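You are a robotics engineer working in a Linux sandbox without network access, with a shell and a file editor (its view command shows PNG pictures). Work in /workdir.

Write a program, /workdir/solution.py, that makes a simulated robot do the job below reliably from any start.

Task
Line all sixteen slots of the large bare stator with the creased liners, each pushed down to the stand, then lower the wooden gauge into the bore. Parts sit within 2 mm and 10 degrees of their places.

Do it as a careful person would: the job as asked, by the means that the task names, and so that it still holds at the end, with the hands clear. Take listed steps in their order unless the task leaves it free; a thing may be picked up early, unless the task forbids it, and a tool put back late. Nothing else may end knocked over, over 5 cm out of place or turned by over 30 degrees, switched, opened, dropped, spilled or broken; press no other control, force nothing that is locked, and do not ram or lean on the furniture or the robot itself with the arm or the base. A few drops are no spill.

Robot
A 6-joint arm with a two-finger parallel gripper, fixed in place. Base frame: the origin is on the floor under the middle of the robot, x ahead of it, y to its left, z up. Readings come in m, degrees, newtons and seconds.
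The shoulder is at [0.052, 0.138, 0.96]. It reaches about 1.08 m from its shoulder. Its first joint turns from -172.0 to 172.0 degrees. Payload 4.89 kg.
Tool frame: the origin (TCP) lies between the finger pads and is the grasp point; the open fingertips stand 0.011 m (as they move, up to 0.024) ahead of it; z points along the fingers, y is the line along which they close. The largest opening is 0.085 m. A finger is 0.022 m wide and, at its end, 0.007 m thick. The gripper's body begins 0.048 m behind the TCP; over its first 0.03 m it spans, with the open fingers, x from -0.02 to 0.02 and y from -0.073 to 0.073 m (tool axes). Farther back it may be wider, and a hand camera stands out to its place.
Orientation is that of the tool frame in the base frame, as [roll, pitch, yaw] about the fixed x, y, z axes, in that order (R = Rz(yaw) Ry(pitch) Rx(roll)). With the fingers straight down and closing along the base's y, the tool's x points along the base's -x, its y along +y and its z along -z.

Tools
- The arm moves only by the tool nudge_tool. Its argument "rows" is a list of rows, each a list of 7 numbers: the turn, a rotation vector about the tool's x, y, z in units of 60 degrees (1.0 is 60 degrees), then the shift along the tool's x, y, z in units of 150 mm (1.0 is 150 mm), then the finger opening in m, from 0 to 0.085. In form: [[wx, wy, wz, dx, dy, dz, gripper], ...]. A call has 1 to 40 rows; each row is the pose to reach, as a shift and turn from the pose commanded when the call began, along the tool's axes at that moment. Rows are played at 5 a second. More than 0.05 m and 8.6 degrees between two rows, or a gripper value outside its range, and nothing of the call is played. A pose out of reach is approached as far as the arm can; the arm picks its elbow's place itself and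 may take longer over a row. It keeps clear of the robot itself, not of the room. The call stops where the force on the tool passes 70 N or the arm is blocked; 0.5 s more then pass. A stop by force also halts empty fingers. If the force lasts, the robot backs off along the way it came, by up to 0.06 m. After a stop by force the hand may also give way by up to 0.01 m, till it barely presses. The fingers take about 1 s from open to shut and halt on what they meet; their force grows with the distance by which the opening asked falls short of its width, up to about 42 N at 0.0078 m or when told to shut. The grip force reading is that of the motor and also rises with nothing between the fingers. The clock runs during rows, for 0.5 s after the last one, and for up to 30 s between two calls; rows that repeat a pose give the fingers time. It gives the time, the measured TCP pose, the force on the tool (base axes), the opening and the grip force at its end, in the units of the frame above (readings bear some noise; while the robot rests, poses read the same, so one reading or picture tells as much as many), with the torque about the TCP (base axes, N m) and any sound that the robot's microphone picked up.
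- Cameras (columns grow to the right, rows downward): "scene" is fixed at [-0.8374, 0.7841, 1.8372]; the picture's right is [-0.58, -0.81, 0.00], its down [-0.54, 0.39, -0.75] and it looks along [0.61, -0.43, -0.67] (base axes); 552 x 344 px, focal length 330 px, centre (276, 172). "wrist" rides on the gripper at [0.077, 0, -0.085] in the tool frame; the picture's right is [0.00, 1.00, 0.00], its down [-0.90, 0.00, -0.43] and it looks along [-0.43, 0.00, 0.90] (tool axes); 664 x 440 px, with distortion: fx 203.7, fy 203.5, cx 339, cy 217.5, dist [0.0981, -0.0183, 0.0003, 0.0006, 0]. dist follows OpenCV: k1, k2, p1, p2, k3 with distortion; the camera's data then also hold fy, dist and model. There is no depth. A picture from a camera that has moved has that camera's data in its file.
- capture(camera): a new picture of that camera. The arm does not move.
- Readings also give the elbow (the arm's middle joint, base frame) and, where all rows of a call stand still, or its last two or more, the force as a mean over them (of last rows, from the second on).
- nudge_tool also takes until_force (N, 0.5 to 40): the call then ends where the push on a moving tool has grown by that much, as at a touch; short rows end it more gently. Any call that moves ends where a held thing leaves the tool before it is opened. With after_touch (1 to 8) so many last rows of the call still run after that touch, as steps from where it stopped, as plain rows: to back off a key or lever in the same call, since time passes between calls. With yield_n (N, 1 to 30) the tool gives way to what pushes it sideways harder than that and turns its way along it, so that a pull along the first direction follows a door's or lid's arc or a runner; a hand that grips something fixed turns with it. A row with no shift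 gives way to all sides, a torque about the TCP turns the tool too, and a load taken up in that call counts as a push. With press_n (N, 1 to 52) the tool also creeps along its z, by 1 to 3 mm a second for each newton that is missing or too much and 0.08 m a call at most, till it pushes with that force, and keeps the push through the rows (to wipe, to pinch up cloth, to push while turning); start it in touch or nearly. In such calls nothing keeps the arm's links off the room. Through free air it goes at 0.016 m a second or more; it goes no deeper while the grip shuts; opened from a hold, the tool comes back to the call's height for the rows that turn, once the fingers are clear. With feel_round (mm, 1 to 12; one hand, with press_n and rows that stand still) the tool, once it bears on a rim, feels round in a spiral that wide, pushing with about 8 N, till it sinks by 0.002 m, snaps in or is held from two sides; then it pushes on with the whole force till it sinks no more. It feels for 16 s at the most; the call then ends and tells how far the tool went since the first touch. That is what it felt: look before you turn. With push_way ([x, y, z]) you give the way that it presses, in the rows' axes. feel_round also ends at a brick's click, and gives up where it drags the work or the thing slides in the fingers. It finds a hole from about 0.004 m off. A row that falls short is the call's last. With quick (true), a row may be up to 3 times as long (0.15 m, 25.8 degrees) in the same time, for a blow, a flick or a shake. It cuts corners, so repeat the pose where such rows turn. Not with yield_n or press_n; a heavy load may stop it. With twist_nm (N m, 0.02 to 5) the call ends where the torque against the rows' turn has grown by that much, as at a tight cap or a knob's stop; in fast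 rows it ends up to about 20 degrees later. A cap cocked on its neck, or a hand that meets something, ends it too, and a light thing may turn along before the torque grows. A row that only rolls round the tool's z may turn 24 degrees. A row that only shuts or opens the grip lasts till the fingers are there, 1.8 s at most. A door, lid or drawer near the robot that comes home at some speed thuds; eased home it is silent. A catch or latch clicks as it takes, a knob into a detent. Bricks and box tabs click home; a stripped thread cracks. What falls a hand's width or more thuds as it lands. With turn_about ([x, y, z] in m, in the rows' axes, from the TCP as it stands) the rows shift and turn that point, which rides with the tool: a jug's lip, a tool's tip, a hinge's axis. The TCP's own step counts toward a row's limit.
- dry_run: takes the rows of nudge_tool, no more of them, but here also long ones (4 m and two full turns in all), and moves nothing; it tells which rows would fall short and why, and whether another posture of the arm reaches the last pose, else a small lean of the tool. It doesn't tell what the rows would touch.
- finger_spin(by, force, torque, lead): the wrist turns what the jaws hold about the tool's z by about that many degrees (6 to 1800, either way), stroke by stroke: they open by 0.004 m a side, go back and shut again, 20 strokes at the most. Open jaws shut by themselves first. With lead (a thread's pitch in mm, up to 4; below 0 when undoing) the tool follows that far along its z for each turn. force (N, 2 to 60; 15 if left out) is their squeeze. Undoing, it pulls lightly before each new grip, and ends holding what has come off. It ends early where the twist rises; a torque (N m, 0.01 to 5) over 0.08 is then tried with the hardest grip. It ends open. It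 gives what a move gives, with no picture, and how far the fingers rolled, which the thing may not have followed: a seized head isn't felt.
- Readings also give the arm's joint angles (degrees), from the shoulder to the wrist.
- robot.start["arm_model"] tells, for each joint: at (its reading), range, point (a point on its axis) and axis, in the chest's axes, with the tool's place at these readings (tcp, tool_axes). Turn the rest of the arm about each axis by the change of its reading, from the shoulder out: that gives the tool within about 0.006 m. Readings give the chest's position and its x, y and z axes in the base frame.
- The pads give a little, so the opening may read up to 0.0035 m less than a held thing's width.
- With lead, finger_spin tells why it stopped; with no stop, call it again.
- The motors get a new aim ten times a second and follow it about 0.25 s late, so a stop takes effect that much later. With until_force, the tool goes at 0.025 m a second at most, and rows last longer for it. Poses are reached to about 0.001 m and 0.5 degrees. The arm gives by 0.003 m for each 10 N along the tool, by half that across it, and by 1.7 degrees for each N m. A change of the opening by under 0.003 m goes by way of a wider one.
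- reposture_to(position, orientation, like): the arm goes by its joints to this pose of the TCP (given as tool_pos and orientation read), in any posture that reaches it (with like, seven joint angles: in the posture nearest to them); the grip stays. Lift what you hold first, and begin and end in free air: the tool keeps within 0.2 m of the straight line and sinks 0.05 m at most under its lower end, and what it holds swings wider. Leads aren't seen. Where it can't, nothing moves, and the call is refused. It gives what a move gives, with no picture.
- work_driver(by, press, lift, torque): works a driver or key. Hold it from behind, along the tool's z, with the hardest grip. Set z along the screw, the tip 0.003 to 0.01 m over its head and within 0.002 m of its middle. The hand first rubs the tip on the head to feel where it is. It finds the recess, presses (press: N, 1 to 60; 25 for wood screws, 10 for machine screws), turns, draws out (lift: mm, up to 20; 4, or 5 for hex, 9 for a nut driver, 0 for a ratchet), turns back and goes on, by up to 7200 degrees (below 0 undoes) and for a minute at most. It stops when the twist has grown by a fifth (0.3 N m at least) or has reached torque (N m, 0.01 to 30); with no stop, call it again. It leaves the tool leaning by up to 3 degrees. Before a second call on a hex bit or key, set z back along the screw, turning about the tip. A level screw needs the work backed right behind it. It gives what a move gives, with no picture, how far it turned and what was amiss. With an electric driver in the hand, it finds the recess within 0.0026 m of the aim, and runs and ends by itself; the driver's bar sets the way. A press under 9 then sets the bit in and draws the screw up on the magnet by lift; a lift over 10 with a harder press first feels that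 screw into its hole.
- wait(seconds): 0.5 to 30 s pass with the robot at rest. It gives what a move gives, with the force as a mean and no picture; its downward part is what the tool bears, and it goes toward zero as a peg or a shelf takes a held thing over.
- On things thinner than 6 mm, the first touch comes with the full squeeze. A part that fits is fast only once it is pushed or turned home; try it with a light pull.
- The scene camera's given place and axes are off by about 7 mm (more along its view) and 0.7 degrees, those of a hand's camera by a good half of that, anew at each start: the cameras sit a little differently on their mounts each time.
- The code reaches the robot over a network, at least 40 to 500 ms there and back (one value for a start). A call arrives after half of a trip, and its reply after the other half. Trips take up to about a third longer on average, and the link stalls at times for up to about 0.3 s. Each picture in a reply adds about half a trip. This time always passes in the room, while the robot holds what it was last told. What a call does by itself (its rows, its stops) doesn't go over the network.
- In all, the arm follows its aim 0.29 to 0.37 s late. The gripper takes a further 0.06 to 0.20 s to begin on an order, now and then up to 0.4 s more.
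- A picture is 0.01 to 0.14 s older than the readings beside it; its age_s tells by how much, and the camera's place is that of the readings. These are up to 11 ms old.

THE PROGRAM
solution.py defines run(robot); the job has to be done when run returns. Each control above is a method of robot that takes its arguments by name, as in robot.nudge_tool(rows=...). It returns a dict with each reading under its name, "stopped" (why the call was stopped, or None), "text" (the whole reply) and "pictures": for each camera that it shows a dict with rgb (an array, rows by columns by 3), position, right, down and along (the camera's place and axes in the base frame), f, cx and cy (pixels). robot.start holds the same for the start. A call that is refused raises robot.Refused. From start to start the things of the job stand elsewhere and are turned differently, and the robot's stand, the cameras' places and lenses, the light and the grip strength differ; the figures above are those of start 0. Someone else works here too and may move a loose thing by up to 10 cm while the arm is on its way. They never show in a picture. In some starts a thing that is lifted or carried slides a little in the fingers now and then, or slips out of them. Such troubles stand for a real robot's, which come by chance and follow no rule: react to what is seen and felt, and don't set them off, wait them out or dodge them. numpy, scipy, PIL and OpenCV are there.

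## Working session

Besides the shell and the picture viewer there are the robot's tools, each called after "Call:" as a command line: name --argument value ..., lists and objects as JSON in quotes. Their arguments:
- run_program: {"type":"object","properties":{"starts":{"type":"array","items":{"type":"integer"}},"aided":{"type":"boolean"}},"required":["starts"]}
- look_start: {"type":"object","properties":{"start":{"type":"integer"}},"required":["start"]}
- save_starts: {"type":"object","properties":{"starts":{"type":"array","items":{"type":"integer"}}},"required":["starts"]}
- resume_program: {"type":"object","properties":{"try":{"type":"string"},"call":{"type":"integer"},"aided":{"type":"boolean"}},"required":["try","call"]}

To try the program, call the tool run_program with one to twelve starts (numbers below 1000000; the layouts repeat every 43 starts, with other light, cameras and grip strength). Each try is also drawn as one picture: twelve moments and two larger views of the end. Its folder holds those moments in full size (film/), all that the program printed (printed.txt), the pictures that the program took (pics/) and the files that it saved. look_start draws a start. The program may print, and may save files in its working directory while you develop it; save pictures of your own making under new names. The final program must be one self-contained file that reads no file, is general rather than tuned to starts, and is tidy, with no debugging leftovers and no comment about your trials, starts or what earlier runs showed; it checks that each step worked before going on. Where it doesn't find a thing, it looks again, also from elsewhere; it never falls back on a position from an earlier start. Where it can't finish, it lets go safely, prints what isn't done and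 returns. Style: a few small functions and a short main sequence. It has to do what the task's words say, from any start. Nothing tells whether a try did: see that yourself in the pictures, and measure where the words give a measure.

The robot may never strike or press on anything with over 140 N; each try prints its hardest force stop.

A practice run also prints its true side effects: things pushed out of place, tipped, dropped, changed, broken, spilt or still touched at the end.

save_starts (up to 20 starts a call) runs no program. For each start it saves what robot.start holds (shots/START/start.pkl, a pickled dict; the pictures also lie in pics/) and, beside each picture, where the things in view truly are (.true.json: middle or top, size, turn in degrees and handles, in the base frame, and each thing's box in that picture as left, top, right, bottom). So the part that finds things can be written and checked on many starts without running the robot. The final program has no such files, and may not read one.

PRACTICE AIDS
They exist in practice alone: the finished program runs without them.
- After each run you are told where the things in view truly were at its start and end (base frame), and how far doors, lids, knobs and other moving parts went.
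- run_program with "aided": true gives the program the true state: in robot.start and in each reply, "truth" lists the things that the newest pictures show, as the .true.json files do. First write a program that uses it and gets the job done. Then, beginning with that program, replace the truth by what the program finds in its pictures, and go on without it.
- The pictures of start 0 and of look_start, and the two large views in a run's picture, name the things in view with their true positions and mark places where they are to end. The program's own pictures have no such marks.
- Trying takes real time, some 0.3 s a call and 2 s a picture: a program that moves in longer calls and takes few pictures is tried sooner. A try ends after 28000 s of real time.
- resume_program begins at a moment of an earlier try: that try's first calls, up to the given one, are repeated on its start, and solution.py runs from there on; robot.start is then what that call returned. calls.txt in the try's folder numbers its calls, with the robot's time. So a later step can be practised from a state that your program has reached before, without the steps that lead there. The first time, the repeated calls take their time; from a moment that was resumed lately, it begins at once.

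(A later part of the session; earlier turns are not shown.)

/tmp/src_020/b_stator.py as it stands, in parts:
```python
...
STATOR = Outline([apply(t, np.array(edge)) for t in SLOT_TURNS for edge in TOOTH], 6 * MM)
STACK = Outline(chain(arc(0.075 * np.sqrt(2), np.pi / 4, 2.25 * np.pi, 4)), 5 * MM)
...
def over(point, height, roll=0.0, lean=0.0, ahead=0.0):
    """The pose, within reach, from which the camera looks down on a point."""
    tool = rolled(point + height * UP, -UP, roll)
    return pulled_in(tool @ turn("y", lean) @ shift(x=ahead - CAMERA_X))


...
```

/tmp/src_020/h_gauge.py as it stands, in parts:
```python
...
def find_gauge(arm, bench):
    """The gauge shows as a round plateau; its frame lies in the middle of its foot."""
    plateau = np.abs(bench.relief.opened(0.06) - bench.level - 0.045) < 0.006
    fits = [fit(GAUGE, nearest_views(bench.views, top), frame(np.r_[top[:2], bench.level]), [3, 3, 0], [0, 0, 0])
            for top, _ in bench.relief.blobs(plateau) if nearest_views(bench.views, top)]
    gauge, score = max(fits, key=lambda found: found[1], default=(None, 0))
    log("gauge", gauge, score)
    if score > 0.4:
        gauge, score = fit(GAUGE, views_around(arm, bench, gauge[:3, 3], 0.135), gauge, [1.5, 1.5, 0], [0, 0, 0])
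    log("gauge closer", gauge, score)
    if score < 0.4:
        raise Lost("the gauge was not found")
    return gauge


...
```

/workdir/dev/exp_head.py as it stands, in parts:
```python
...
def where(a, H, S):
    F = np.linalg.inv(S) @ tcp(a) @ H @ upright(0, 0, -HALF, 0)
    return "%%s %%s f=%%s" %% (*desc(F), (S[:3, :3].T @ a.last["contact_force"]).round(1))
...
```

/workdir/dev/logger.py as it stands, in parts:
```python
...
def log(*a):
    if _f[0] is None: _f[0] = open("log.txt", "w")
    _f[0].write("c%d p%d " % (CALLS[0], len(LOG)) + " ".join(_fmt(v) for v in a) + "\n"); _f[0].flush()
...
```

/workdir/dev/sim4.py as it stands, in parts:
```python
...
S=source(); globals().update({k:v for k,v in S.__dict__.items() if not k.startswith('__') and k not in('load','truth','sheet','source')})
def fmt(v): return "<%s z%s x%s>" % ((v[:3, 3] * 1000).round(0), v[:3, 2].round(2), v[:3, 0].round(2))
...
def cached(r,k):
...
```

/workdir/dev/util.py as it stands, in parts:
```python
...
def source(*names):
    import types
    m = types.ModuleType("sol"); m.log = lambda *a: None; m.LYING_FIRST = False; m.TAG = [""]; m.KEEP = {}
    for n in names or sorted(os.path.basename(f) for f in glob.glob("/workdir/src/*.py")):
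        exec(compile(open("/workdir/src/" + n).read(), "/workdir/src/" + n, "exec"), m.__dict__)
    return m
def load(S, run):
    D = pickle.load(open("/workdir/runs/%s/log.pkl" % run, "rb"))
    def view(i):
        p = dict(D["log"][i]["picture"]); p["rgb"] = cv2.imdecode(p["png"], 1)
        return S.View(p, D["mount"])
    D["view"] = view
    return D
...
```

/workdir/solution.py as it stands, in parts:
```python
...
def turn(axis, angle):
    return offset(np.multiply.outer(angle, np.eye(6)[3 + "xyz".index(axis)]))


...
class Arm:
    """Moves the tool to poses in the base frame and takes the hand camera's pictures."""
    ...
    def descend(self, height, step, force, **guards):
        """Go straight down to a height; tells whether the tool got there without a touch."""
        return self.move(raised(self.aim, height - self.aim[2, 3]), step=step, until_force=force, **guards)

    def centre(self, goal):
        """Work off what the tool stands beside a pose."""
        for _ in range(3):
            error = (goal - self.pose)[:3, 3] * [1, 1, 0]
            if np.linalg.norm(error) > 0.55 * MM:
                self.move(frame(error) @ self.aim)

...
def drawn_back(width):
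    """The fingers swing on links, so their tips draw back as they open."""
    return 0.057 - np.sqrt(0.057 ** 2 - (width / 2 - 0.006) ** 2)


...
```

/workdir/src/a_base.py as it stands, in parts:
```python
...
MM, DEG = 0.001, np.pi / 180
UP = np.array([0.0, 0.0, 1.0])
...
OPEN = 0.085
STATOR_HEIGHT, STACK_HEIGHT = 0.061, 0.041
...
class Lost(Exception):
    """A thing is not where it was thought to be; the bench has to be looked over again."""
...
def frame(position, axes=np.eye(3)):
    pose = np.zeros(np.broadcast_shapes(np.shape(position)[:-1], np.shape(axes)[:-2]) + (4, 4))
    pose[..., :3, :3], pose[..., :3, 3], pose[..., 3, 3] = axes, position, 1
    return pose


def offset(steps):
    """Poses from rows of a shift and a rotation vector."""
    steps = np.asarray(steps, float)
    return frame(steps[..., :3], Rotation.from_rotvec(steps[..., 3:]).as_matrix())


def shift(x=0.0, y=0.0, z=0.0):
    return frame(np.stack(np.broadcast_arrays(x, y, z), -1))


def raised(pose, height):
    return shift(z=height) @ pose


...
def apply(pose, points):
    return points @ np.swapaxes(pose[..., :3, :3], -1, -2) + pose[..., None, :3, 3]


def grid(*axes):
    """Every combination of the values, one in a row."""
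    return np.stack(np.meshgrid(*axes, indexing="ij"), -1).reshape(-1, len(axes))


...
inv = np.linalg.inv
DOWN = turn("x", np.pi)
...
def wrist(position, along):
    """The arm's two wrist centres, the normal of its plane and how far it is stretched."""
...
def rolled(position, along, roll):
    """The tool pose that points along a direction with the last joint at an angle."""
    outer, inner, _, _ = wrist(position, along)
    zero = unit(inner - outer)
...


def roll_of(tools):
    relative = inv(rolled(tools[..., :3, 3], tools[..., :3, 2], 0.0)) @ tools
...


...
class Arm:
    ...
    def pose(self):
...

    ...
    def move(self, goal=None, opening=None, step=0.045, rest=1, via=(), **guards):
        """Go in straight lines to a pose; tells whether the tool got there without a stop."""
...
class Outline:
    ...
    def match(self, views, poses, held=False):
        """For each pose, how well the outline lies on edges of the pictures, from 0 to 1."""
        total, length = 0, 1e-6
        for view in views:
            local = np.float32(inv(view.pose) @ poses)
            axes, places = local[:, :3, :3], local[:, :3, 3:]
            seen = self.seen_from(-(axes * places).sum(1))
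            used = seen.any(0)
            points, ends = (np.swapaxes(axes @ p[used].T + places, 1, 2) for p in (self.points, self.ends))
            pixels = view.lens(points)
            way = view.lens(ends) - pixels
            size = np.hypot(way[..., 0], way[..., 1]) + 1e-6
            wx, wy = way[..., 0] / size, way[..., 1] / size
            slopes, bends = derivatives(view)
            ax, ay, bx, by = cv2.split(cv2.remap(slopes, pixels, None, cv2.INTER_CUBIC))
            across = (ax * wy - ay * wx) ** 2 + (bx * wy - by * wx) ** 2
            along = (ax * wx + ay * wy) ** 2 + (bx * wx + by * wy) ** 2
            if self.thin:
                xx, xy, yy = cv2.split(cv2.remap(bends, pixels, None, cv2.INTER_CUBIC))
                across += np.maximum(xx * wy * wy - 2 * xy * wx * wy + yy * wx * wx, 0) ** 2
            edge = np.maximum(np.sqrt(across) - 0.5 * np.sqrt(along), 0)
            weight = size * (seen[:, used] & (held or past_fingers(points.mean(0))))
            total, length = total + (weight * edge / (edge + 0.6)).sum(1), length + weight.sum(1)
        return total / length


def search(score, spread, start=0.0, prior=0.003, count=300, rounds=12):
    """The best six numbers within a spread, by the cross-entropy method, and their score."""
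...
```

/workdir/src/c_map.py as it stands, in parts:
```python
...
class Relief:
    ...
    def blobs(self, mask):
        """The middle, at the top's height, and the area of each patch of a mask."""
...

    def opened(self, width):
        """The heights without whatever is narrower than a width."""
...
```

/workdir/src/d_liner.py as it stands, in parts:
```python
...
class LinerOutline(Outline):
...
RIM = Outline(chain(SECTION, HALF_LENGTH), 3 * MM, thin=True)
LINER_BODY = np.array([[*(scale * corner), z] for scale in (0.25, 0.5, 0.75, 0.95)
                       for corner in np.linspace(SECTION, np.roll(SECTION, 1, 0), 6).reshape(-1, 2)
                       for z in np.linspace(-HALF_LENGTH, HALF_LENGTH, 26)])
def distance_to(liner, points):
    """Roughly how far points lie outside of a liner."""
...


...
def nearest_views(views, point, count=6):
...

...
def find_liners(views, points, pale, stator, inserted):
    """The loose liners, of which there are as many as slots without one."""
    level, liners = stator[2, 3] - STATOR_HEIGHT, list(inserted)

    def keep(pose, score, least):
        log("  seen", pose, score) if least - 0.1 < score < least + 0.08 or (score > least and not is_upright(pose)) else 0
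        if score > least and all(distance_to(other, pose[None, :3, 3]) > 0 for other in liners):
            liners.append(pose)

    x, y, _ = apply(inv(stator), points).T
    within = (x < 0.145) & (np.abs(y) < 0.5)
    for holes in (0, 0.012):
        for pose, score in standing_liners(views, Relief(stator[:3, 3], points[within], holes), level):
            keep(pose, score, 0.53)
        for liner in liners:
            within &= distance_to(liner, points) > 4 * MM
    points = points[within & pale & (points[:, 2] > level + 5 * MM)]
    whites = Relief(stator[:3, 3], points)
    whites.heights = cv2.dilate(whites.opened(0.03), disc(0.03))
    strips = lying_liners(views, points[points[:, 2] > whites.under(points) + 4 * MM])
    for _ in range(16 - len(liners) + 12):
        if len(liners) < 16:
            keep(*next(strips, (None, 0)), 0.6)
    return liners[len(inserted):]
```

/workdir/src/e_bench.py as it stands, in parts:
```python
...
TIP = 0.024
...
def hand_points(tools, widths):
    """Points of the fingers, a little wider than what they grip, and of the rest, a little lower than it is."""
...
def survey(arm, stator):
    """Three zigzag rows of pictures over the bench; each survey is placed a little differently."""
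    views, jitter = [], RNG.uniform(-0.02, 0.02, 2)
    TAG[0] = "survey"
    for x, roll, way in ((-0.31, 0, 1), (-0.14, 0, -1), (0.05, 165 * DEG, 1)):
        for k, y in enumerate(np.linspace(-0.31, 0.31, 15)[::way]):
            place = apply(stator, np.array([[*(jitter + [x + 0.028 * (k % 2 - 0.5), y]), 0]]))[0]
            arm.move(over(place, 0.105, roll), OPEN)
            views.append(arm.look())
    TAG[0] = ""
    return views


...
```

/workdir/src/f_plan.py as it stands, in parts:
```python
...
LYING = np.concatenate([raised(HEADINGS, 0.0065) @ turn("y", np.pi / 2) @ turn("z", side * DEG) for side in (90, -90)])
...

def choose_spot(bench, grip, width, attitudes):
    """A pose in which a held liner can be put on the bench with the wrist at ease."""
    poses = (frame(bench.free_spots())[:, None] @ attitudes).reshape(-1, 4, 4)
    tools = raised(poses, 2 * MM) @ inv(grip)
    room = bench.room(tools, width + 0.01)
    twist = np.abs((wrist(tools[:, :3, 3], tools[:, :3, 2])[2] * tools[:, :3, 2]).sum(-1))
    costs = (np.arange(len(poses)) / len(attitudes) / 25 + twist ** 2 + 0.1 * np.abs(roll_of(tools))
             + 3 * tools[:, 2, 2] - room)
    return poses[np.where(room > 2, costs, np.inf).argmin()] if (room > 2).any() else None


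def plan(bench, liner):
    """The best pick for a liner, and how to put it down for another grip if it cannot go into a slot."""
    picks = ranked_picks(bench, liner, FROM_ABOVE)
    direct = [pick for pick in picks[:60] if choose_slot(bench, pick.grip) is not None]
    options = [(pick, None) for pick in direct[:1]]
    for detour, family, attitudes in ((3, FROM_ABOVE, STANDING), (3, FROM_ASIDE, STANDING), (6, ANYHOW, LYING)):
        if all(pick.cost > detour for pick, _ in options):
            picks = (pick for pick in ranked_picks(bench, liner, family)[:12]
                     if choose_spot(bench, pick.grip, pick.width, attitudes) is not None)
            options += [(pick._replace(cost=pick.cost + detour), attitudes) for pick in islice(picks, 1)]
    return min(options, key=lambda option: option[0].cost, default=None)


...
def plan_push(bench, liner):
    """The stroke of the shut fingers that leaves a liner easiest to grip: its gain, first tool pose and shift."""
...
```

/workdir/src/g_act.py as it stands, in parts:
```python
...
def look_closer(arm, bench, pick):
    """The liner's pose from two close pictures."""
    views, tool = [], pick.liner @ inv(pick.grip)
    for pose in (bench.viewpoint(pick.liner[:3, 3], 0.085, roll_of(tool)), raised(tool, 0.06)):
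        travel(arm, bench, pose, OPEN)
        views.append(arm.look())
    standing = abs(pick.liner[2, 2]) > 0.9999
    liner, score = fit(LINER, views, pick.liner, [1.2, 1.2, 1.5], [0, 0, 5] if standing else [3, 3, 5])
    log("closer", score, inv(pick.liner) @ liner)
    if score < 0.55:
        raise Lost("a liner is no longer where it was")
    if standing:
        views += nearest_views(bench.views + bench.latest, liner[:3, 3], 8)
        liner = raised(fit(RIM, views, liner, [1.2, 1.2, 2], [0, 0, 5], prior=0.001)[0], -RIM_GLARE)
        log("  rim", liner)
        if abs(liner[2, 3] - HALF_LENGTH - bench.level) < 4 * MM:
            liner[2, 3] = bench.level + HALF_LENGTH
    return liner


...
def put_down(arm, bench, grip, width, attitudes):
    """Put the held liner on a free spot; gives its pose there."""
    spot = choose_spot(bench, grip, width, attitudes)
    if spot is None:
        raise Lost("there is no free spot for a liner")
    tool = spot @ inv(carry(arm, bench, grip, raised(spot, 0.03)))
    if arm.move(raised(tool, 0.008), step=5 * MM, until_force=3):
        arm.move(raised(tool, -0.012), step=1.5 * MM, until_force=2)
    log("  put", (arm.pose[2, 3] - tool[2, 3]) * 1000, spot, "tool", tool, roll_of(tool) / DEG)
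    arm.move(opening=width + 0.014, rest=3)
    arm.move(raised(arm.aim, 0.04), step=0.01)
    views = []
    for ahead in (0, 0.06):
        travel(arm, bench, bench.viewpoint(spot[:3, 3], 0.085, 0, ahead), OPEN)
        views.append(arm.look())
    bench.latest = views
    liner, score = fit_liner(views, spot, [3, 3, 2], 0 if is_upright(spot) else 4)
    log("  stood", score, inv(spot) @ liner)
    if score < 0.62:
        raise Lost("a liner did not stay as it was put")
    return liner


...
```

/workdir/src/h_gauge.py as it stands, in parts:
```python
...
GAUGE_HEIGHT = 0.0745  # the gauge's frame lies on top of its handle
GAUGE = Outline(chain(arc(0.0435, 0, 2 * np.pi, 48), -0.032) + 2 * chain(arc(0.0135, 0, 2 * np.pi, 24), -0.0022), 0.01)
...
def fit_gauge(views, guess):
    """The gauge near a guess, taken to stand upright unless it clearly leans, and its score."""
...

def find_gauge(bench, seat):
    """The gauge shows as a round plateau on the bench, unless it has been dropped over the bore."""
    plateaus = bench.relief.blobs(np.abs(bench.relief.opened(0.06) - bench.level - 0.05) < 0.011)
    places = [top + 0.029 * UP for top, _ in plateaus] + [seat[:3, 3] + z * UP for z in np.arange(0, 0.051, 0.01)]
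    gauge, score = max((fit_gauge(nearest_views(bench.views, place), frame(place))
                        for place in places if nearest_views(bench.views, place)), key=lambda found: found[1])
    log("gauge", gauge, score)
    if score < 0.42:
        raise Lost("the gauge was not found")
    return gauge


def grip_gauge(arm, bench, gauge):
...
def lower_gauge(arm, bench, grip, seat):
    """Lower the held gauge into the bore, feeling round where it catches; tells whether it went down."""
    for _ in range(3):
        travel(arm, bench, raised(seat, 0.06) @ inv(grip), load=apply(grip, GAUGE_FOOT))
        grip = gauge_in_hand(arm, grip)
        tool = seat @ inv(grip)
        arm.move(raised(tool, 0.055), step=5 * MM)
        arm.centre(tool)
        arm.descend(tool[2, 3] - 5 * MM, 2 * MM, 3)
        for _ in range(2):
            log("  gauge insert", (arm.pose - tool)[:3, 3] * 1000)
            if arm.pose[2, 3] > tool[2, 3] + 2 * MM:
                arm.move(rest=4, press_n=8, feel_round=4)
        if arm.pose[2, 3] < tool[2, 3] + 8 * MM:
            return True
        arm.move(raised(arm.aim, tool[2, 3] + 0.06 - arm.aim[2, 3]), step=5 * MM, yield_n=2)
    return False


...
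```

```bash
cd /workdir; python3 - <<'E'
p='src/d_liner.py'; s=open(p).read()
s=s.replace('''    for _ in range(16 - len(liners) + 12):
        if len(liners) < 16:
            keep(*next(strips, (None, 0)), 0.6)
''','''    for pose, score in islice(strips, 28 - len(liners) if len(liners) < 16 else 0):
        # Unlike the edge of a white box, a liner has few pale points round it.
        gaps = distance_to(pose, points)
        keep(pose, score - 0.4 * (np.abs(gaps - 6.5 * MM) < 2.5 * MM).sum() / max((gaps < 9 * MM).sum(), 1), 0.54)
        if len(liners) == 16:
            break
''')
open(p,'w').write(s)
p='src/g_act.py'; s=open(p).read()
s=s.replace('''    if score < 0.55:
        raise Lost("a liner is no longer where it was")''','''    if score < (0.55 if standing else 0.5):
        raise Lost("a liner is no longer where it was")''')
open(p,'w').write(s)
p='src/f_plan.py'; s=open(p).read()
old=s[s.index("    tools = raised(poses, 2 * MM) @ inv(grip)"):s.index("def plan(bench")]
new='''    tools = poses @ inv(grip)
    drops = np.clip(bench.level - hand_points(tools, width + 0.01)[..., 2].min(1) - MM, 0, 6 * MM)
    room = bench.room(raised(tools, drops + 2 * MM), width + 0.01)
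    twist = np.abs((wrist(tools[:, :3, 3], tools[:, :3, 2])[2] * tools[:, :3, 2]).sum(-1))
    costs = (np.arange(len(poses)) / len(attitudes) / 25 + twist ** 2 + 0.1 * np.abs(roll_of(tools))
             + 3 * tools[:, 2, 2] - room + 500 * drops)
    usable = (room > 2) & (drops <= drop)
    return poses[np.where(usable, costs, np.inf).argmin()] if usable.any() else None


'''
s=s.replace(old,new)
s=s.replace('''def choose_spot(bench, grip, width, attitudes):
    """A pose in which a held liner can be put on the bench with the wrist at ease."""''','''def choose_spot(bench, grip, width, attitudes, drop=0.0):
    """A pose in which a held liner can be put on the bench with the wrist at ease, and with no more than a drop."""''')
open(p,'w').write(s)
p='src/g_act.py'; s=open(p).read()
s=s.replace("spot = choose_spot(bench, grip, width, attitudes)\n    if spot is None","spot = choose_spot(bench, grip, width, attitudes, drop=6 * MM)\n    if spot is None")
open(p,'w').write(s)
p='src/e_bench.py'; s=open(p).read()
s=s.replace('''    for x, roll, way in ((-0.31, 0, 1), (-0.14, 0, -1), (0.05, 165 * DEG, 1)):''','''    for x, height, roll, lean, way in ((-0.31, 0.105, 0, 0, 1), (-0.14, 0.105, 0, 0, -1), (0.05, 0.12, 165, 14, 1)):''')
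s=s.replace("over(place, 0.105, roll), OPEN)","over(place, height, roll * DEG, lean * DEG), OPEN)")
open(p,'w').write(s)
p='src/h_gauge.py'; s=open(p).read()
old=s[s.index("def find_gauge"):s.index('    log("gauge", gauge')]
new='''def find_gauge(bench, seat):
    """The gauge shows as a plateau on something wider, unless it has been dropped into the bore."""
    plateaus = bench.relief.blobs(bench.relief.opened(0.036) - bench.relief.opened(0.11) > 0.02)
    across, tilts = np.arange(-27, 28, 3) * MM, np.array([-9, 0, 9]) * DEG
    steps, fits = offset(grid(across, across, [-6 * MM, 0, 6 * MM], tilts, tilts, [0])), []
    for place in [top + 0.031 * UP for top, _ in plateaus] + [seat[:3, 3] + z * UP for z in (0.003, 0.021, 0.039)]:
        views = nearest_views(bench.views, place)
        if views and place[2] < bench.level + 0.16:
            guesses = frame(place) @ steps
            fits.append(fit_gauge(views, guesses[GAUGE.match(views, guesses).argmax()]))
    gauge, score = max(fits, key=lambda found: found[1])
'''
s=s.replace(old,new)
s=s.replace('''            if arm.pose[2, 3] > tool[2, 3] + 2 * MM:
                arm.move(rest=4, press_n=8, feel_round=4)''','''            if arm.pose[2, 3] > tool[2, 3] + 2 * MM:
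                arm.move(rest=4, press_n=8, feel_round=4)''')
open(p,'w').write(s)
E
cat > dev/g4.py <<'E'
from sim4 import *
fg=S.fit_gauge
def spy(V,g):
    r=fg(V,g); print('    ',fmt(inv(st)@g)[:44],'->',fmt(inv(st)@r[0])[:44],'%.2f'%r[1]); return r
S.fit_gauge=spy
for a in sys.argv[1:]:
    r,k=a.split(':'); b=cached(r,int(k)); st=b.stator; t=time.time()
    seat = rolled(st[:3, 3] + (GAUGE_HEIGHT - STACK_HEIGHT) * UP, -UP, 0.0) @ DOWN
    try: print(a,fmt(find_gauge(b,seat)),time.time()-t)
    except Lost as e: print(a,e)
E
cd dev; python3 g4.py 026_start50:1 026_start50:2 026_start88:4
```

```text
     <[-56.  68.  -1.] z[0.   0.22 0.98] x[ 0.71  -> <[-55.  65.   3.] z[-0.01  0.28  0.96] x[ 0. 0.23
     <[-50.  59.  -3.] z[0.   0.22 0.98] x[ 0.71  -> <[-50.  60.  -3.] z[0.   0.27 0.96] x[ 0.71  0.22
     <[-59.  47.  -3.] z[-0.22  0.    0.98] x[ 0. -> <[-59.  49.  -2.] z[-0.21  0.04  0.98] x[ 0. 0.22
     <[-50.  60.  -3.] z[0.   0.22 0.98] x[ 0.71  -> <[-50.  61.  -3.] z[0.   0.27 0.96] x[ 0.71  0.21
     <[-58.  49.  -3.] z[-0.22  0.    0.98] x[ 0. -> <[-59.  50.  -2.] z[-0.22  0.05  0.97] x[ 0. 0.22
     <[-58.  47.  -3.] z[-0.22  0.    0.98] x[ 0. -> <[-61.  43.  -1.] z[-0.23 -0.05  0.97] x[ 0. 0.23
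     <[-8.  1. 41.] z[-0.22  0.    0.98] x[ 0.69  -> <[-3. -0. 35.] z[-0.07 -0.01  1.  ] x[ 0.71  0.33
     <[-58.  44.  -3.] z[-0.22  0.    0.98] x[ 0. -> <[-61.  43.  -1.] z[-0.23 -0.06  0.97] x[ 0. 0.23
     <[-58.  41.  -3.] z[-0.11  0.11  0.99] x[ 0. -> <[-61.  41.  -0.] z[-0.19  0.12  0.97] x[ 0. 0.23
     <[-60.  40.  -3.] z[-0.22  0.    0.98] x[ 0. -> <[-61.  42.   0.] z[-0.24 -0.08  0.97] x[ 0. 0.23
     <[48. 29. 29.] z[ 0.11 -0.11  0.99] x[ 0.7   -> <[49. 30. 28.] z[ 0.12 -0.1   0.99] x[ 0.7   0.25
     <[-59. -50.  -3.] z[-0.22  0.    0.98] x[ 0. -> <[-58. -51.  -4.] z[-0.22 -0.02  0.97] x[ 0. 0.24
     <[54. 58. -3.] z[0.   0.22 0.98] x[ 0.71 -0. -> <[55. 60.  1.] z[0.05 0.24 0.97] x[ 0.71 -0. 0.20
     <[-59. -53.  -3.] z[-0.22  0.    0.98] x[ 0. -> <[-59. -53.  -4.] z[-0.23 -0.06  0.97] x[ 0. 0.23
     <[55. 56. -3.] z[0.11 0.11 0.99] x[ 0.71 -0. -> <[56. 56. -4.] z[0.17 0.1  0.98] x[ 0.7  -0. 0.20
     <[-52. -87.  -1.] z[-0.   -0.22  0.98] x[ 0. -> <[-53. -88.  -1.] z[-0.07 -0.2   0.98] x[ 0. 0.22
     <[57. 53. -9.] z[0.11 0.11 0.99] x[ 0.71 -0. -> <[57. 53. -8.] z[0.18 0.12 0.98] x[ 0.7  -0. 0.21
     <[ 63.  61. -13.] z[0.11 0.11 0.99] x[ 0.71  -> <[ 64.  59. -15.] z[0.1  0.09 0.99] x[ 0.71  0.19
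     <[196. 181. -14.] z[-0.11 -0.11  0.99] x[ 0. -> <[196. 179. -16.] z[-0.11 -0.13  0.99] x[ 0. 0.18
     <[ 60.  50. -15.] z[-0.   -0.22  0.98] x[ 0. -> <[ 59.  49. -17.] z[ 0.01 -0.19  0.98] x[ 0. 0.19
     <[ 50. -12.  41.] z[ 0.22 -0.    0.98] x[ 0. -> <[ 51. -13.  46.] z[0.25 0.02 0.97] x[ 0.69  0.24
     <[-162. -343.    9.] z[ 0.11 -0.11  0.99] x[ -> <[-162. -344.   10.] z[ 0.09 -0.15  0.98] x[ 0.27
     <[ 56. -69.  -1.] z[-0.   -0.22  0.98] x[ 0. -> <[ 55. -68.   1.] z[ 0.07 -0.31  0.95] x[ 0. 0.20
     <[ 62. -53. -15.] z[ 0.22 -0.    0.98] x[ 0. -> <[ 62. -53. -15.] z[ 0.26 -0.    0.97] x[ 0. 0.21
     <[ 101. -233.   13.] z[0. 0. 1.] x[ 0.71 -0. -> <[ 100. -230.   15.] z[0. 0. 1.] x[ 0.71 -0. 0.56
     <[  27. -350.   55.] z[0.   0.22 0.98] x[ 0. -> <[  25. -348.   57.] z[-0.02  0.21  0.98] x[ 0.20
     <[   1. -378.   43.] z[ 0.11 -0.11  0.99] x[ -> <[   2. -378.   41.] z[ 0.18 -0.13  0.98] x[ 0.24
     <[ -66. -425.    9.] z[0.11 0.11 0.99] x[ 0. -> <[ -70. -427.    6.] z[0.02 0.13 0.99] x[ 0. 0.35
     <[ 0.  0. 36.] z[0. 0. 1.] x[ 0.71 -0.71  0. -> <[ 0. -0. 34.] z[0. 0. 1.] x[ 0.71 -0.71  0. 0.34
     <[-6.  2. 48.] z[-0.22  0.    0.98] x[ 0.69  -> <[-6.  0. 40.] z[-0.17  0.    0.99] x[ 0.7   0.27
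     <[-13. -13.  79.] z[0. 0. 1.] x[ 0.71 -0.71  -> <[-12. -12.  77.] z[0. 0. 1.] x[ 0.71 -0.71  0.21
026_start50:1 <[604. 553. 816.] z[0. 0. 1.] x[1. 0. 0.]> 23.944818258285522
     <[159. 453.  20.] z[-0.   -0.22  0.98] x[ 0. -> <[160. 451.  21.] z[-0.03 -0.3   0.95] x[ 0. 0.74
     <[-0.  7. 27.] z[0.   0.22 0.98] x[ 0.71 -0. -> <[ 0.  4. 29.] z[0.01 0.13 0.99] x[ 0.71 -0. 0.31
     <[205. 318.   3.] z[-0.22  0.    0.98] x[ 0. -> <[205. 317.   3.] z[-0.18 -0.05  0.98] x[ 0. 0.31
     <[199. 312.   6.] z[-0.22  0.    0.98] x[ 0. -> <[200. 311.   6.] z[-0.16 -0.05  0.99] x[ 0. 0.31
     <[224. 315.   8.] z[0. 0. 1.] x[ 0.71 -0.71  -> <[224. 314.   8.] z[0. 0. 1.] x[ 0.71 -0.71  0.31
     <[226. 319.   6.] z[0. 0. 1.] x[ 0.71 -0.71  -> <[227. 318.   7.] z[0. 0. 1.] x[ 0.71 -0.71  0.31
     <[189. 299.  12.] z[-0.22  0.    0.98] x[ 0. -> <[190. 298.  12.] z[-0.17 -0.04  0.98] x[ 0. 0.29
     <[227. 321.   6.] z[0. 0. 1.] x[ 0.71 -0.71  -> <[229. 319.   6.] z[0. 0. 1.] x[ 0.71 -0.71  0.31
     <[216. 306.  12.] z[0. 0. 1.] x[ 0.71 -0.71  -> <[217. 306.  12.] z[0. 0. 1.] x[ 0.71 -0.71  0.31
     <[199. 136.   3.] z[0. 0. 1.] x[ 0.71 -0.71  -> <[200. 135.   1.] z[-0.08 -0.02  1.  ] x[ 0. 0.29
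     <[194. 137.   3.] z[-0.11 -0.11  0.99] x[ 0. -> <[199. 137.   2.] z[-0.03 -0.1   0.99] x[ 0. 0.28
     <[-162. -347.    3.] z[ 0.11 -0.11  0.99] x[ -> <[-160. -347.    3.] z[ 0.13 -0.12  0.99] x[ 0.25
     <[  98. -230.   17.] z[0. 0. 1.] x[ 0.71 -0. -> <[  99. -231.   15.] z[0. 0. 1.] x[ 0.71 -0. 0.56
     <[   9. -359.   55.] z[-0.11  0.11  0.99] x[ -> <[  10. -360.   54.] z[-0.09  0.08  0.99] x[ 0.20
     <[ -91. -433.    9.] z[-0.22  0.    0.98] x[ -> <[ -91. -431.    6.] z[-0.3   0.03  0.95] x[ 0.32
     <[ 171. -339.   38.] z[ 0.22 -0.    0.98] x[ -> <[ 166. -345.   41.] z[0.25 0.13 0.96] x[ 0. 0.30
     <[ 0.  0. 36.] z[0. 0. 1.] x[ 0.71 -0.71  0. -> <[ 0.  0. 34.] z[0. 0. 1.] x[ 0.71 -0.71  0. 0.35
     <[-32.   6.  48.] z[0. 0. 1.] x[ 0.71 -0.71  -> <[-33.   6.  47.] z[0. 0. 1.] x[ 0.71 -0.71  0.25
     <[-23.   2.  66.] z[-0.22  0.    0.98] x[ 0. -> <[-24.   4.  66.] z[-0.21  0.02  0.98] x[ 0. 0.25
026_start50:2 <[ 164. 1077.  822.] z[ 0.19 -0.24  0.95] x[ 0.98  0.02 -0.19]> 8.89646863937378
     <[-60.  57.  -2.] z[-0.22  0.    0.98] x[ 0. -> <[-61.  56.  -1.] z[-0.24  0.03  0.97] x[ 0. 0.24
     <[-59.  49.  -8.] z[-0.22  0.    0.98] x[ 0. -> <[-59.  50.  -6.] z[-0.22  0.01  0.97] x[ 0. 0.23
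     <[-49.  41.  30.] z[-0.11  0.11  0.99] x[ 0. -> <[-49.  42.  31.] z[-0.08  0.13  0.99] x[ 0. 0.23
     <[-36. -32.  34.] z[ 0.22 -0.    0.98] x[ 0. -> <[-36. -31.  34.] z[ 0.2  -0.    0.98] x[ 0. 0.23
     <[48. 38. 38.] z[0.11 0.11 0.99] x[ 0.7  -0. -> <[47. 37. 36.] z[0.1  0.12 0.99] x[ 0.71 -0. 0.23
     <[-53. -58.  -2.] z[-0.   -0.22  0.98] x[ 0. -> <[-52. -60.  -1.] z[ 0.02 -0.25  0.97] x[ 0. 0.23
     <[156. 167. -12.] z[ 0.22 -0.    0.98] x[ 0. -> <[159. 170. -13.] z[0.25 0.05 0.97] x[ 0.69  0.21
     <[-62. -61.  -8.] z[-0.   -0.22  0.98] x[ 0. -> <[-61. -61.  -8.] z[ 0.03 -0.24  0.97] x[ 0. 0.19
     <[152. 168.  -8.] z[ 0.22 -0.    0.98] x[ 0. -> <[152. 167.  -8.] z[0.25 0.02 0.97] x[ 0.68  0.19
     <[-51. -60.  -4.] z[-0.   -0.22  0.98] x[ 0. -> <[-51. -60.  -4.] z[ 0.04 -0.24  0.97] x[ 0. 0.23
     <[ 53. -10.  28.] z[ 0.22 -0.    0.98] x[ 0. -> <[53. -9. 30.] z[0.22 0.02 0.98] x[ 0.69 -0. 0.22
     <[-159. -348.    0.] z[ 0.11 -0.11  0.99] x[ -> <[-161. -347.    2.] z[ 0.13 -0.13  0.98] x[ 0.26
     <[ 54. -57.  -4.] z[ 0.11 -0.11  0.99] x[ 0. -> <[ 54. -57.  -3.] z[ 0.14 -0.1   0.98] x[ 0. 0.19
     <[ 54. -67.  -2.] z[ 0.11 -0.11  0.99] x[ 0. -> <[ 54. -64.   3.] z[ 0.15 -0.13  0.98] x[ 0. 0.21
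     <[175.  -1.   4.] z[-0.22  0.    0.98] x[ 0. -> <[173.  -2.   4.] z[-0.32 -0.11  0.94] x[ 0. 0.24
     <[173.   2.   4.] z[-0.22  0.    0.98] x[ 0. -> <[171.  -0.   6.] z[-0.32 -0.06  0.95] x[ 0. 0.22
     <[176. -25.  36.] z[-0.11  0.11  0.99] x[ 0. -> <[177. -26.  35.] z[-0.09  0.1   0.99] x[ 0. 0.32
     <[  70. -200.   16.] z[0. 0. 1.] x[ 0.7  -0. -> <[  70. -201.   14.] z[0. 0. 1.] x[ 0.7  -0. 0.54
     <[  28. -376.   48.] z[ 0.11 -0.11  0.99] x[ -> <[  29. -376.   48.] z[ 0.11 -0.07  0.99] x[ 0.24
     <[ -68. -434.    2.] z[0.11 0.11 0.99] x[ 0. -> <[ -70. -437.    0.] z[0.1  0.08 0.99] x[ 0. 0.31
     <[ 216. -237.   18.] z[ 0.22 -0.    0.98] x[ -> <[ 216. -238.   16.] z[0.47 0.   0.88] x[ 0. 0.39
     <[ 218. -240.   18.] z[ 0.22 -0.    0.98] x[ -> <[ 221. -239.   14.] z[0.44 0.01 0.9 ] x[ 0. 0.37
     <[ 220. -247.    6.] z[0.   0.22 0.98] x[ 0. -> <[ 218. -250.    8.] z[0.07 0.29 0.95] x[ 0. 0.25
     <[ 179. -325.   30.] z[ 0.22 -0.    0.98] x[ -> <[ 173. -330.   31.] z[0.34 0.07 0.94] x[ 0. 0.32
     <[ 0.  0. 30.] z[0. 0. 1.] x[ 0.7  -0.71  0. -> <[ 0. -0. 33.] z[0. 0. 1.] x[ 0.7  -0.71  0. 0.33
     <[-4. -4. 48.] z[-0.22  0.    0.98] x[ 0.69  -> <[-3. -4. 45.] z[-0.18 -0.03  0.98] x[ 0.7   0.24
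     <[-17. -17.  66.] z[0.   0.22 0.98] x[ 0.7   -> <[-17. -17.  67.] z[-0.04  0.22  0.98] x[ 0. 0.23
026_start88:4 <[597. 660. 815.] z[0. 0. 1.] x[1. 0. 0.]> 18.791354179382324
```

```bash
cd /workdir; python3 - <<'E'
p='src/h_gauge.py'; s=open(p).read()
s=s.replace('''    for place in [top + 0.031 * UP for top, _ in plateaus] + [seat[:3, 3] + z * UP for z in (0.003, 0.021, 0.039)]:
        views = nearest_views(bench.views, place)
        if views and place[2] < bench.level + 0.16:
''','''    places = [top + 0.031 * UP for top, area in plateaus if area > 0.03 ** 2]
    for place in places + [seat[:3, 3] + z * UP for z in (0.003, 0.021, 0.039)]:
        views = nearest_views(bench.views, place)
        if len(views) == 6:
''')
s=s.replace("gauge, score = max(fits, key=lambda found: found[1])","gauge, score = max(fits, key=lambda found: found[1], default=(None, 0))")
open(p,'w').write(s)
p='src/a_base.py'; s=open(p).read()
s=s.replace("total, length = 0, 1e-6","total = length = np.zeros(len(poses))")
s=s.replace("return total / length","return total / np.maximum(length, len(self.points) * 2)")
open(p,'w').write(s)
E
cd dev; python3 - <<'E'
from util import *
S=source()
for n in 'LINER RIM GAUGE STATOR STACK'.split(): o=getattr(S,n); print(n,len(o.points),np.linalg.norm(o.ends-o.points,axis=1).sum()*1000)
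E
python3 g4.py 026_start50:1 026_start50:2 026_start88:4
```

```text
LINER 160 602.0442
RIM 24 48.02212
GAUGE 96 442.28537
STATOR 192 897.47565
STACK 122 600.0
     <[-8.  1. 41.] z[-0.22  0.    0.98] x[ 0.69  -> <[ 0. -0. 34.] z[0. 0. 1.] x[ 0.71 -0.71  0. 0.35
     <[48. 29. 29.] z[ 0.11 -0.11  0.99] x[ 0.7   -> <[49. 30. 28.] z[ 0.12 -0.1   0.99] x[ 0.7   0.25
     <[ 50. -12.  41.] z[ 0.22 -0.    0.98] x[ 0. -> <[ 51. -13.  46.] z[0.25 0.02 0.97] x[ 0.69  0.24
     <[-162. -343.    9.] z[ 0.11 -0.11  0.99] x[ -> <[-162. -344.   10.] z[ 0.09 -0.15  0.98] x[ 0.27
     <[ 101. -233.   13.] z[0. 0. 1.] x[ 0.71 -0. -> <[ 100. -230.   15.] z[0. 0. 1.] x[ 0.71 -0. 0.56
     <[  27. -350.   55.] z[0.   0.22 0.98] x[ 0. -> <[  25. -348.   57.] z[-0.02  0.21  0.98] x[ 0.20
     <[ -66. -425.    9.] z[0.11 0.11 0.99] x[ 0. -> <[ -70. -427.    6.] z[0.03 0.13 0.99] x[ 0. 0.35
     <[ 0.  0. 36.] z[0. 0. 1.] x[ 0.71 -0.71  0. -> <[ 0. -0. 34.] z[0. 0. 1.] x[ 0.71 -0.71  0. 0.34
     <[-6.  2. 48.] z[-0.22  0.    0.98] x[ 0.69  -> <[-6.  1. 40.] z[-0.17  0.01  0.98] x[ 0.69  0.26
     <[-13. -13.  79.] z[0. 0. 1.] x[ 0.71 -0.71  -> <[-12. -12.  77.] z[0. 0. 1.] x[ 0.71 -0.71  0.21
026_start50:1 <[604. 553. 816.] z[0. 0. 1.] x[1. 0. 0.]> 9.540863752365112
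     <[-0.  7. 27.] z[0.   0.22 0.98] x[ 0.71 -0. -> <[ 0.  4. 29.] z[0.01 0.13 0.99] x[ 0.71 -0. 0.31
     <[-162. -347.    3.] z[ 0.11 -0.11  0.99] x[ -> <[-160. -347.    3.] z[ 0.13 -0.12  0.99] x[ 0.25
     <[  98. -230.   17.] z[0. 0. 1.] x[ 0.71 -0. -> <[  99. -231.   15.] z[0. 0. 1.] x[ 0.71 -0. 0.56
     <[   9. -359.   55.] z[-0.11  0.11  0.99] x[ -> <[  10. -360.   54.] z[-0.09  0.08  0.99] x[ 0.20
     <[ -91. -433.    9.] z[-0.22  0.    0.98] x[ -> <[ -91. -431.    7.] z[-0.3   0.03  0.95] x[ 0.32
     <[ 0.  0. 36.] z[0. 0. 1.] x[ 0.71 -0.71  0. -> <[ 0.  0. 34.] z[0. 0. 1.] x[ 0.71 -0.71  0. 0.35
     <[-32.   6.  48.] z[0. 0. 1.] x[ 0.71 -0.71  -> <[-33.   6.  47.] z[0. 0. 1.] x[ 0.71 -0.71  0.25
     <[-23.   2.  66.] z[-0.22  0.    0.98] x[ 0. -> <[-24.   4.  66.] z[-0.21  0.02  0.98] x[ 0. 0.25
026_start50:2 <[604. 553. 815.] z[0. 0. 1.] x[1. 0. 0.]> 6.870509624481201
     <[-49.  41.  30.] z[-0.11  0.11  0.99] x[ 0. -> <[-49.  42.  31.] z[-0.08  0.13  0.99] x[ 0. 0.23
     <[-36. -32.  34.] z[ 0.22 -0.    0.98] x[ 0. -> <[-36. -31.  34.] z[ 0.2  -0.    0.98] x[ 0. 0.23
     <[48. 38. 38.] z[0.11 0.11 0.99] x[ 0.7  -0. -> <[47. 38. 39.] z[0.12 0.13 0.98] x[ 0.71 -0. 0.24
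     <[ 53. -10.  28.] z[ 0.22 -0.    0.98] x[ 0. -> <[53. -9. 29.] z[0.23 0.03 0.97] x[ 0.69 -0. 0.22
     <[-159. -348.    0.] z[ 0.11 -0.11  0.99] x[ -> <[-161. -347.    2.] z[ 0.12 -0.12  0.99] x[ 0.26
     <[  70. -200.   16.] z[0. 0. 1.] x[ 0.7  -0. -> <[  70. -201.   14.] z[0. 0. 1.] x[ 0.7  -0. 0.54
     <[  28. -376.   48.] z[ 0.11 -0.11  0.99] x[ -> <[  29. -376.   48.] z[ 0.11 -0.07  0.99] x[ 0.24
     <[ -68. -434.    2.] z[0.11 0.11 0.99] x[ 0. -> <[ -70. -437.    0.] z[0.1  0.08 0.99] x[ 0. 0.31
     <[ 0.  0. 30.] z[0. 0. 1.] x[ 0.7  -0.71  0. -> <[ 0. -0. 33.] z[0. 0. 1.] x[ 0.7  -0.71  0. 0.33
     <[-4. -4. 48.] z[-0.22  0.    0.98] x[ 0.69  -> <[-3. -4. 45.] z[-0.18 -0.03  0.98] x[ 0.7   0.24
     <[-17. -17.  66.] z[0.   0.22 0.98] x[ 0.7   -> <[-17. -17.  67.] z[-0.04  0.22  0.97] x[ 0. 0.23
026_start88:4 <[597. 660. 815.] z[0. 0. 1.] x[1. 0. 0.]> 7.574712753295898
```

```bash
cd /workdir; sed -i 's/np.maximum(length, len(self.points) \* 2)/np.maximum(length, len(self.points))/' src/a_base.py; cd dev; cat > bore.py <<'E'
from sim4 import *
rng=np.random.default_rng(1)
r,k=sys.argv[1].split(':'); b=cached(r,int(k)); st=b.stator; print((~b.empty).sum())
for i in range(int(sys.argv[2])):
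    while True:
        L=st@frame(np.r_[rng.uniform(-0.03,0.03,2),-0.041])@LYING[rng.integers(48)]
        if np.hypot(*apply(inv(st)@L,LINER_BODY)[:,:2].T).max()<0.0445: break
    b.liners=[L]; p=plan(b,L); l=inv(st)@L
    print('along %.0f aside %.0f'%(abs(l[:2,3]@l[:2,2])*1000,abs(l[0,3]*l[1,2]-l[1,3]*l[0,2])*1000),p and (round(p[0].cost,1),p[1] is not None and len(p[1]),fmt(inv(st)@p[0].liner@inv(p[0].grip))),flush=True)
    if p and p[0].cost<9: continue
    g,tool,way=plan_push(b,L); print('     gain %.1f'%(g*1000),tool is not None and (fmt(inv(st)@tool@shift(z=TIP)),st[:3,:2].T@way*1000))
E
(python3 bore.py 026_start88:6 10 > /tmp/o1 2>&1 & python3 bore.py 026_start50:1 10 > /tmp/o2 2>&1; wait); cat /tmp/o1 /tmp/o2
```

```text
15
along 5 aside 20 None
     gain 4.5 ('<[  6.  -5. -36.] z[-0.06  0.03 -1.  ] x[ 0.54  0.84 -0.01]>', array([0., 0.]))
along 12 aside 9 None
     gain 7.4 ('<[ 25. -21. -36.] z[ 0.14 -0.25 -0.96] x[-0.88 -0.47 -0.01]>', array([-7.5 , 14.13]))
along 4 aside 21 None
     gain 6.1 ('<[  0.  15. -36.] z[-0.16  0.16 -0.97] x[-0.99 -0.03  0.16]>', array([0., 0.]))
along 5 aside 13 None
     gain 3.4 ('<[-20.  -4. -36.] z[-0.04 -0.04 -1.  ] x[-0.75  0.66  0.01]>', array([0., 0.]))
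along 11 aside 14 None
     gain 2.4 ('<[ -0. -31. -36.] z[-0.05 -0.18 -0.98] x[ 0.21 -0.96  0.17]>', array([-3.29, 15.66]))
along 3 aside 23 None
     gain 5.5 ('<[  4.  -4. -36.] z[ 0.17 -0.08 -0.98] x[ 0.62 -0.77  0.17]>', array([0., 0.]))
along 0 aside 1 None
     gain 0.7 ('<[ 11.  22. -36.] z[ 0.04  0.03 -1.  ] x[ 0.29 -0.96 -0.01]>', array([0., 0.]))
along 4 aside 22 None
     gain 4.8 ('<[ -5.   4. -36.] z[-0.06  0.32 -0.95] x[ 0.12 -0.94 -0.32]>', array([0., 0.]))
along 3 aside 21 None
     gain 4.9 ('<[ 15.  -0. -36.] z[ 0.12  0.05 -0.99] x[0.65 0.75 0.12]>', array([0., 0.]))
along 5 aside 5 None
     gain 3.6 ('<[-27.  -1. -36.] z[-0.23  0.09 -0.97] x[ 0.4   0.92 -0.01]>', array([ 7.32, -3.22]))
7
along 5 aside 20 None
     gain 5.6 ('<[  9. -17. -36.] z[-0.03 -0.2  -0.98] x[ 0.79  0.6  -0.15]>', array([0., 0.]))
along 12 aside 9 (np.float64(7.0), 24, '<[  3.  -9. -12.] z[ 0.17  0.17 -0.97] x[-0.69 -0.69 -0.24]>')
along 4 aside 21 None
     gain 5.1 ('<[-10.   4. -36.] z[-0.04  0.11 -0.99] x[ 0.34 -0.93 -0.12]>', array([0., 0.]))
along 5 aside 13 None
     gain 3.5 ('<[ -7. -29. -36.] z[ 0.1  -0.28 -0.95] x[ 0.75 -0.61  0.26]>', array([0., 0.]))
along 11 aside 14 None
     gain 3.4 ('<[ -7.  28. -36.] z[ 0.11  0.31 -0.94] x[0.8  0.53 0.27]>', array([0., 0.]))
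along 3 aside 23 None
     gain 7.2 ('<[-12.  -2. -36.] z[-0.14  0.08 -0.99] x[ 0.67 -0.73 -0.15]>', array([0., 0.]))
along 0 aside 1 (np.float64(7.6), 24, '<[-16.   5. -10.] z[ 0.23 -0.06 -0.97] x[-0.94  0.25 -0.24]>')
along 4 aside 22 None
     gain 7.1 ('<[-27.   8. -36.] z[-0.17 -0.12 -0.98] x[ 0.97 -0.18 -0.14]>', array([0., 0.]))
along 3 aside 21 None
     gain 6.0 ('<[  9.   5. -36.] z[ 0.24  0.12 -0.96] x[-0.13 -0.98 -0.15]>', array([0., 0.]))
along 5 aside 5 (np.float64(9.8), 48, '<[ -5.  -6. -16.] z[-0. -0. -1.] x[-0. -1.  0.]>')
     gain 3.6 ('<[-27.  -9. -36.] z[-0.21 -0.03 -0.98] x[ 0.2   0.98 -0.07]>', array([ 7.82, -1.67]))
```

```bash
cd /workdir; for d in runs/0*; do [ -f $d/log.txt ] && grep -l "left the tool" $d/log.txt; done | while read f; do echo == $f; python3 - $f <<'E'
import sys,re,numpy as np
L=open(sys.argv[1]).read().split('\n')
def vec(s): return np.array(s.split(),float)
def pose(l):
    m=re.search(r'<\[([^\]]*)\] z\[([^\]]*)\] x\[([^\]]*)\]',l); return [vec(g) for g in m.groups()]
try: c,_,x=pose([l for l in L if ' stator <' in l][0])
except Exception: sys.exit()
R=np.array([x,np.cross([0,0,1],x),[0,0,1]])
for i,l in enumerate(L):
    if 'left the tool' in l:
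        j=[k for k in L[:i] if ' job ' in k or 'gauge closer' in k][-1]; print(l.split()[0],'from',(R@(pose(j)[0]-c)).round(),'| before:',' '.join(L[i-1].split()[2:4]),'|',end=' ')
        for k in L[i+1:]:
            if 'SURVEY' in k: break
            if ' seen ' in k and float(k.split()[-1])>0.6 and abs(pose(k)[1][2])<0.99: print((R@(pose(k)[0]-c)).round(),end=' ')
        print()
E
done
```

```text
== runs/014_start27/log.txt
c255 from [120. -35. -35.] | before: in hand | 
== runs/015_start26/log.txt
c630 from [-158.    5.  -53.] | before: closer 0.733 | [-143.    3.  -53.] [-162.   99.  -50.] [-203.   70.  -50.] 
c762 from [-143.    3.  -53.] | before: pick [1. | [-163.   99.  -50.] [-202.   70.  -50.] 
== runs/020_start46/log.txt
c416 from [-153. -278.  -34.] | before: pick [-1.48 | 
c565 from [-225.  -21.  -34.] | before: pick [-0.27 | [-121.   22.  -54.] 
== runs/020_start51/log.txt
c201 from [   8. -269.  -35.] | before: pick [-0.94 | [ -38. -317.  -55.] [-114. -108.  -53.] [   3. -298.  -50.] [-230. -182.  -50.] 
c484 from [-202.  -70.  -35.] | before: pick [0.5 | [-114. -108.  -53.] [-142.   32.  -54.] [ -38. -317.  -55.] [   3. -298.  -50.] [-229. -182.  -50.] 
c1021 from [  61. -174.  -61.] | before: gauge grip | 
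== runs/020_start77/log.txt
c464 from [-197. -294.  -52.] | before: pick [0.46 | [-126. -288.  -54.] [ -37. -321.  -54.] 
== runs/026_start50/log.txt
c307 from [ -56. -270.  -33.] | before: pick [-0.75 | [ -18. -115.  -52.] 
== runs/026_start61/log.txt
c247 from [-110.  259.  -35.] | before: pick [-0.29 | [-227.  241.  -54.] [-225.  209.  -54.] [  7. -18. -34.] [  19. -226.  -54.] 
c400 from [-222.   89.  -35.] | before: pick [ | [-134.    6.  -55.] [  19. -225.  -54.] [-225.  209.  -55.] [-226.  241.  -54.] [  7. -18. -34.] 
```

```bash
cd /workdir; cat dev/k46.py; ls dev; sed -n 1,30p dev/exp3.py 2>/dev/null; grep -n "CHECK\|SURVEY" runs/026_start69/log.txt | cut -c1-60; sed -n 590,596p runs/026_start69/calls.txt; python3 - <<'E'
import pickle,numpy as np
D=pickle.load(open('/workdir/runs/026_start69/log.pkl','rb')); print(repr(D['stator']),repr(D['mount']))
E
```

```text
STATOR_POSE=np.array([[0.7066704960356156, -0.707542797315312, 0.0, 0.4049163299641415], [0.7075427973153121, 0.7066704960356157, 0.0, 0.6103670351189833], [0.0, 0.0, 0.9999999999999998, 0.8007946010798376], [0.0, 0.0, 0.0, 1.0]])
MOUNT=np.array([-0.004045341668117158, 0.00021181254548231266, -0.00790769073157265, -0.0043794852928025, 0.003989401033817232, 0.0012030360835256744])
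base.py
bore.py
build.sh
calib0.py
close1.py
close2.py
det1.py
det2.py
det3.py
det4.py
exp1.py
exp2.py
exp3.py
exp4.py
exp5.py
exp_head.py
g1.py
g2.py
g3.py
g4.py
hand1.py
hand2.py
hand3.py
hand4.py
hand5.py
k2.py
k21.py
k46.py
kin.py
lfit.py
logger.py
map1.py
mem.py
mk.py
old_act.py
ring.py
sec1.py
sec2.py
short.sh
show.py
show.sh
sim1.py
sim2.py
sim3.py
sim4.py
slot1.py
st1.py
st2.py
stat.py
sw.py
topview.py
tri.py
util.py
def held_truth(robot, arm):
    r = robot.capture(camera="wrist"); tool = arm.pose
    t = min((t for t in r["truth"] if "liner" in t["name"]), key=lambda t: np.linalg.norm(np.array(t["centre"]) - apply(tool, np.array([[0, 0, 0.035]]))[0]))
    return (apply(inv(tool), np.array([t["centre"]]))[0] * 1000).round(1), round((t["yaw"] - np.degrees(np.arctan2(tool[1, 0], tool[0, 0])) + 180) % 360 - 180, 1), t["tilt"]
def run(robot):
    np.set_printoptions(precision=1, suppress=True, linewidth=200)
    arm = Arm(robot); arm.opening = 0.0
    slots = STATOR_POSE @ SEATED
    grip = frame(np.array([0.9, 0.1, 34.2]) * MM) @ DOWN @ turn("z", 74 * DEG)
    slot = slots[np.linalg.norm(slots[:, :2, 3] - (arm.pose @ grip)[:2, 3], axis=1).argmin()]
    mouth = raised(slot, STACK_HEIGHT) @ shift(-0.3 * MM, 0.5 * MM)
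    def foot(): return ((inv(mouth) @ arm.pose @ grip @ [0, 0, -HALF_LENGTH, 1])[:3] + [0, 0, HALF_LENGTH]) * 1000
    for spin in (0, 3, -3, 5, -5, 7, -7, 10, -10, 14, -14):
        tool = mouth @ turn("z", spin * DEG) @ inv(grip)
        arm.move(raised(tool, 0.004), step=5 * MM); arm.centre(tool)
        out = []
        for depth, step, force in ((10, 1.2, 4), (14, 1.2, 9), (14, 1.2, 16)):
            ok = arm.descend(tool[2, 3] - depth * MM, step * MM, force, yield_n=1)
            out += [foot(), round(np.degrees(np.arctan2(*(inv(tool) @ arm.pose)[1::-1, 0])), 1), arm.reply["wrist_torque"][2]]
            if ok: break
        arm.move(raised(arm.aim, tool[2, 3] + 0.01 - arm.aim[2, 3]), step=5 * MM)
        t = held_truth(robot, arm)
        print(spin, *out, "|", *t)
        grip = frame(grip[:3, 3]) @ DOWN @ turn("z", t[1] * DEG)
14:c113 p56 SURVEY 16 0
202:c594 p128 CHECK [-2.22 -2.06 -2.2  -2.24 -2.32 -2.49 -2.
203:c594 p128 SURVEY 0 16
590 1050.2 s capture
591 1054.2 s nudge_tool
592 1054.5 s capture
593 1058.5 s nudge_tool
594 1058.8 s capture
595 1067.2 s nudge_tool
596 1071.3 s nudge_tool
array([[ 0.70805039, -0.70616191,  0.        ,  0.33473794],
       [ 0.70616191,  0.70805039,  0.        ,  0.6102816 ],
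       [ 0.        ,  0.        ,  1.        ,  0.80133585],
       [ 0.        ,  0.        ,  0.        ,  1.        ]]) array([-0.00247904,  0.00282611,  0.00358141, -0.00108519,  0.00540064,
        0.00419675])
```

```bash
cd /workdir; cat > dev/k69.py <<'E'
STATOR_POSE=np.array([[ 0.70805039, -0.70616191,  0.        ,  0.33473794],
       [ 0.70616191,  0.70805039,  0.        ,  0.6102816 ],
       [ 0.        ,  0.        ,  1.        ,  0.80133585],
       [ 0.        ,  0.        ,  0.        ,  1.        ]])
MOUNT=np.array([-0.00247904,  0.00282611,  0.00358141, -0.00108519,  0.00540064, 0.00419675])
E
cat > dev/exp6.py <<'E'
def run(robot):
    np.set_printoptions(precision=1, suppress=True, linewidth=200)
    arm = Arm(robot); st = STATOR_POSE; out = []
    arm.move(rolled(st[:3, 3] + 0.08 * UP, -UP, 0.0), 0.024)
    floor = frame(st[:3, 3] - 0.041 * UP, (st @ DOWN)[:3, :3]) @ turn("z", np.pi)
    cases = [(24, 0, d, 0, 0) for d in (0, 4, 8, 12, 16, 20, 25, 30)] + [(24, 0, d, -10, 0) for d in (8, 14, 20, 25)] + [(24, 0, d, -20, 0) for d in (8, 14, 20, 26)] \
        + [(24, 0, d, -28, 0) for d in (14, 20, 26)] + [(24, d, 0, 0, 0) for d in (8, 14, 20, 26)] + [(24, d, 0, 0, 20) for d in (0, 12, 24)] + [(24, d, 0, 0, -20) for d in (-12, -24)] \
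        + [(0, 0, d, 0, 0) for d in (14, 20, 26)] + [(0, 0, d, -20, 0) for d in (26, 33)] + [(0, d, 0, 0, 0) for d in (20, 26)] + [(36, 0, 0, 0, 0), (56, 0, 0, 0, 0)]
    for w, dx, dy, roll, pitch in cases:
        tool = floor @ shift(dx * MM, dy * MM) @ turn("x", roll * DEG) @ turn("y", pitch * DEG) @ shift(z=-TIP + drawn_back(w * MM))
        arm.move(raised(tool, 0.062), w * MM, rest=2); arm.centre(tool)
        arm.descend(tool[2, 3] - 0.003, 3 * MM, 3)
        out.append((w, inv(st) @ arm.pose))
        print(w, dx, dy, roll, pitch, "short %.1f" % ((arm.pose - tool)[2, 3] * 1000), (arm.pose - tool)[:2, 3] * 1000, arm.width, flush=True)
        arm.move(raised(arm.aim, tool[2, 3] + 0.062 - arm.aim[2, 3]), step=0.02)
    import pickle; pickle.dump(out, open("probe.pkl", "wb"))
E
cat src/*.py dev/k69.py dev/exp6.py > solution.py; echo 'def log(*a): pass' >> solution.py
```

```text
(no output)
```

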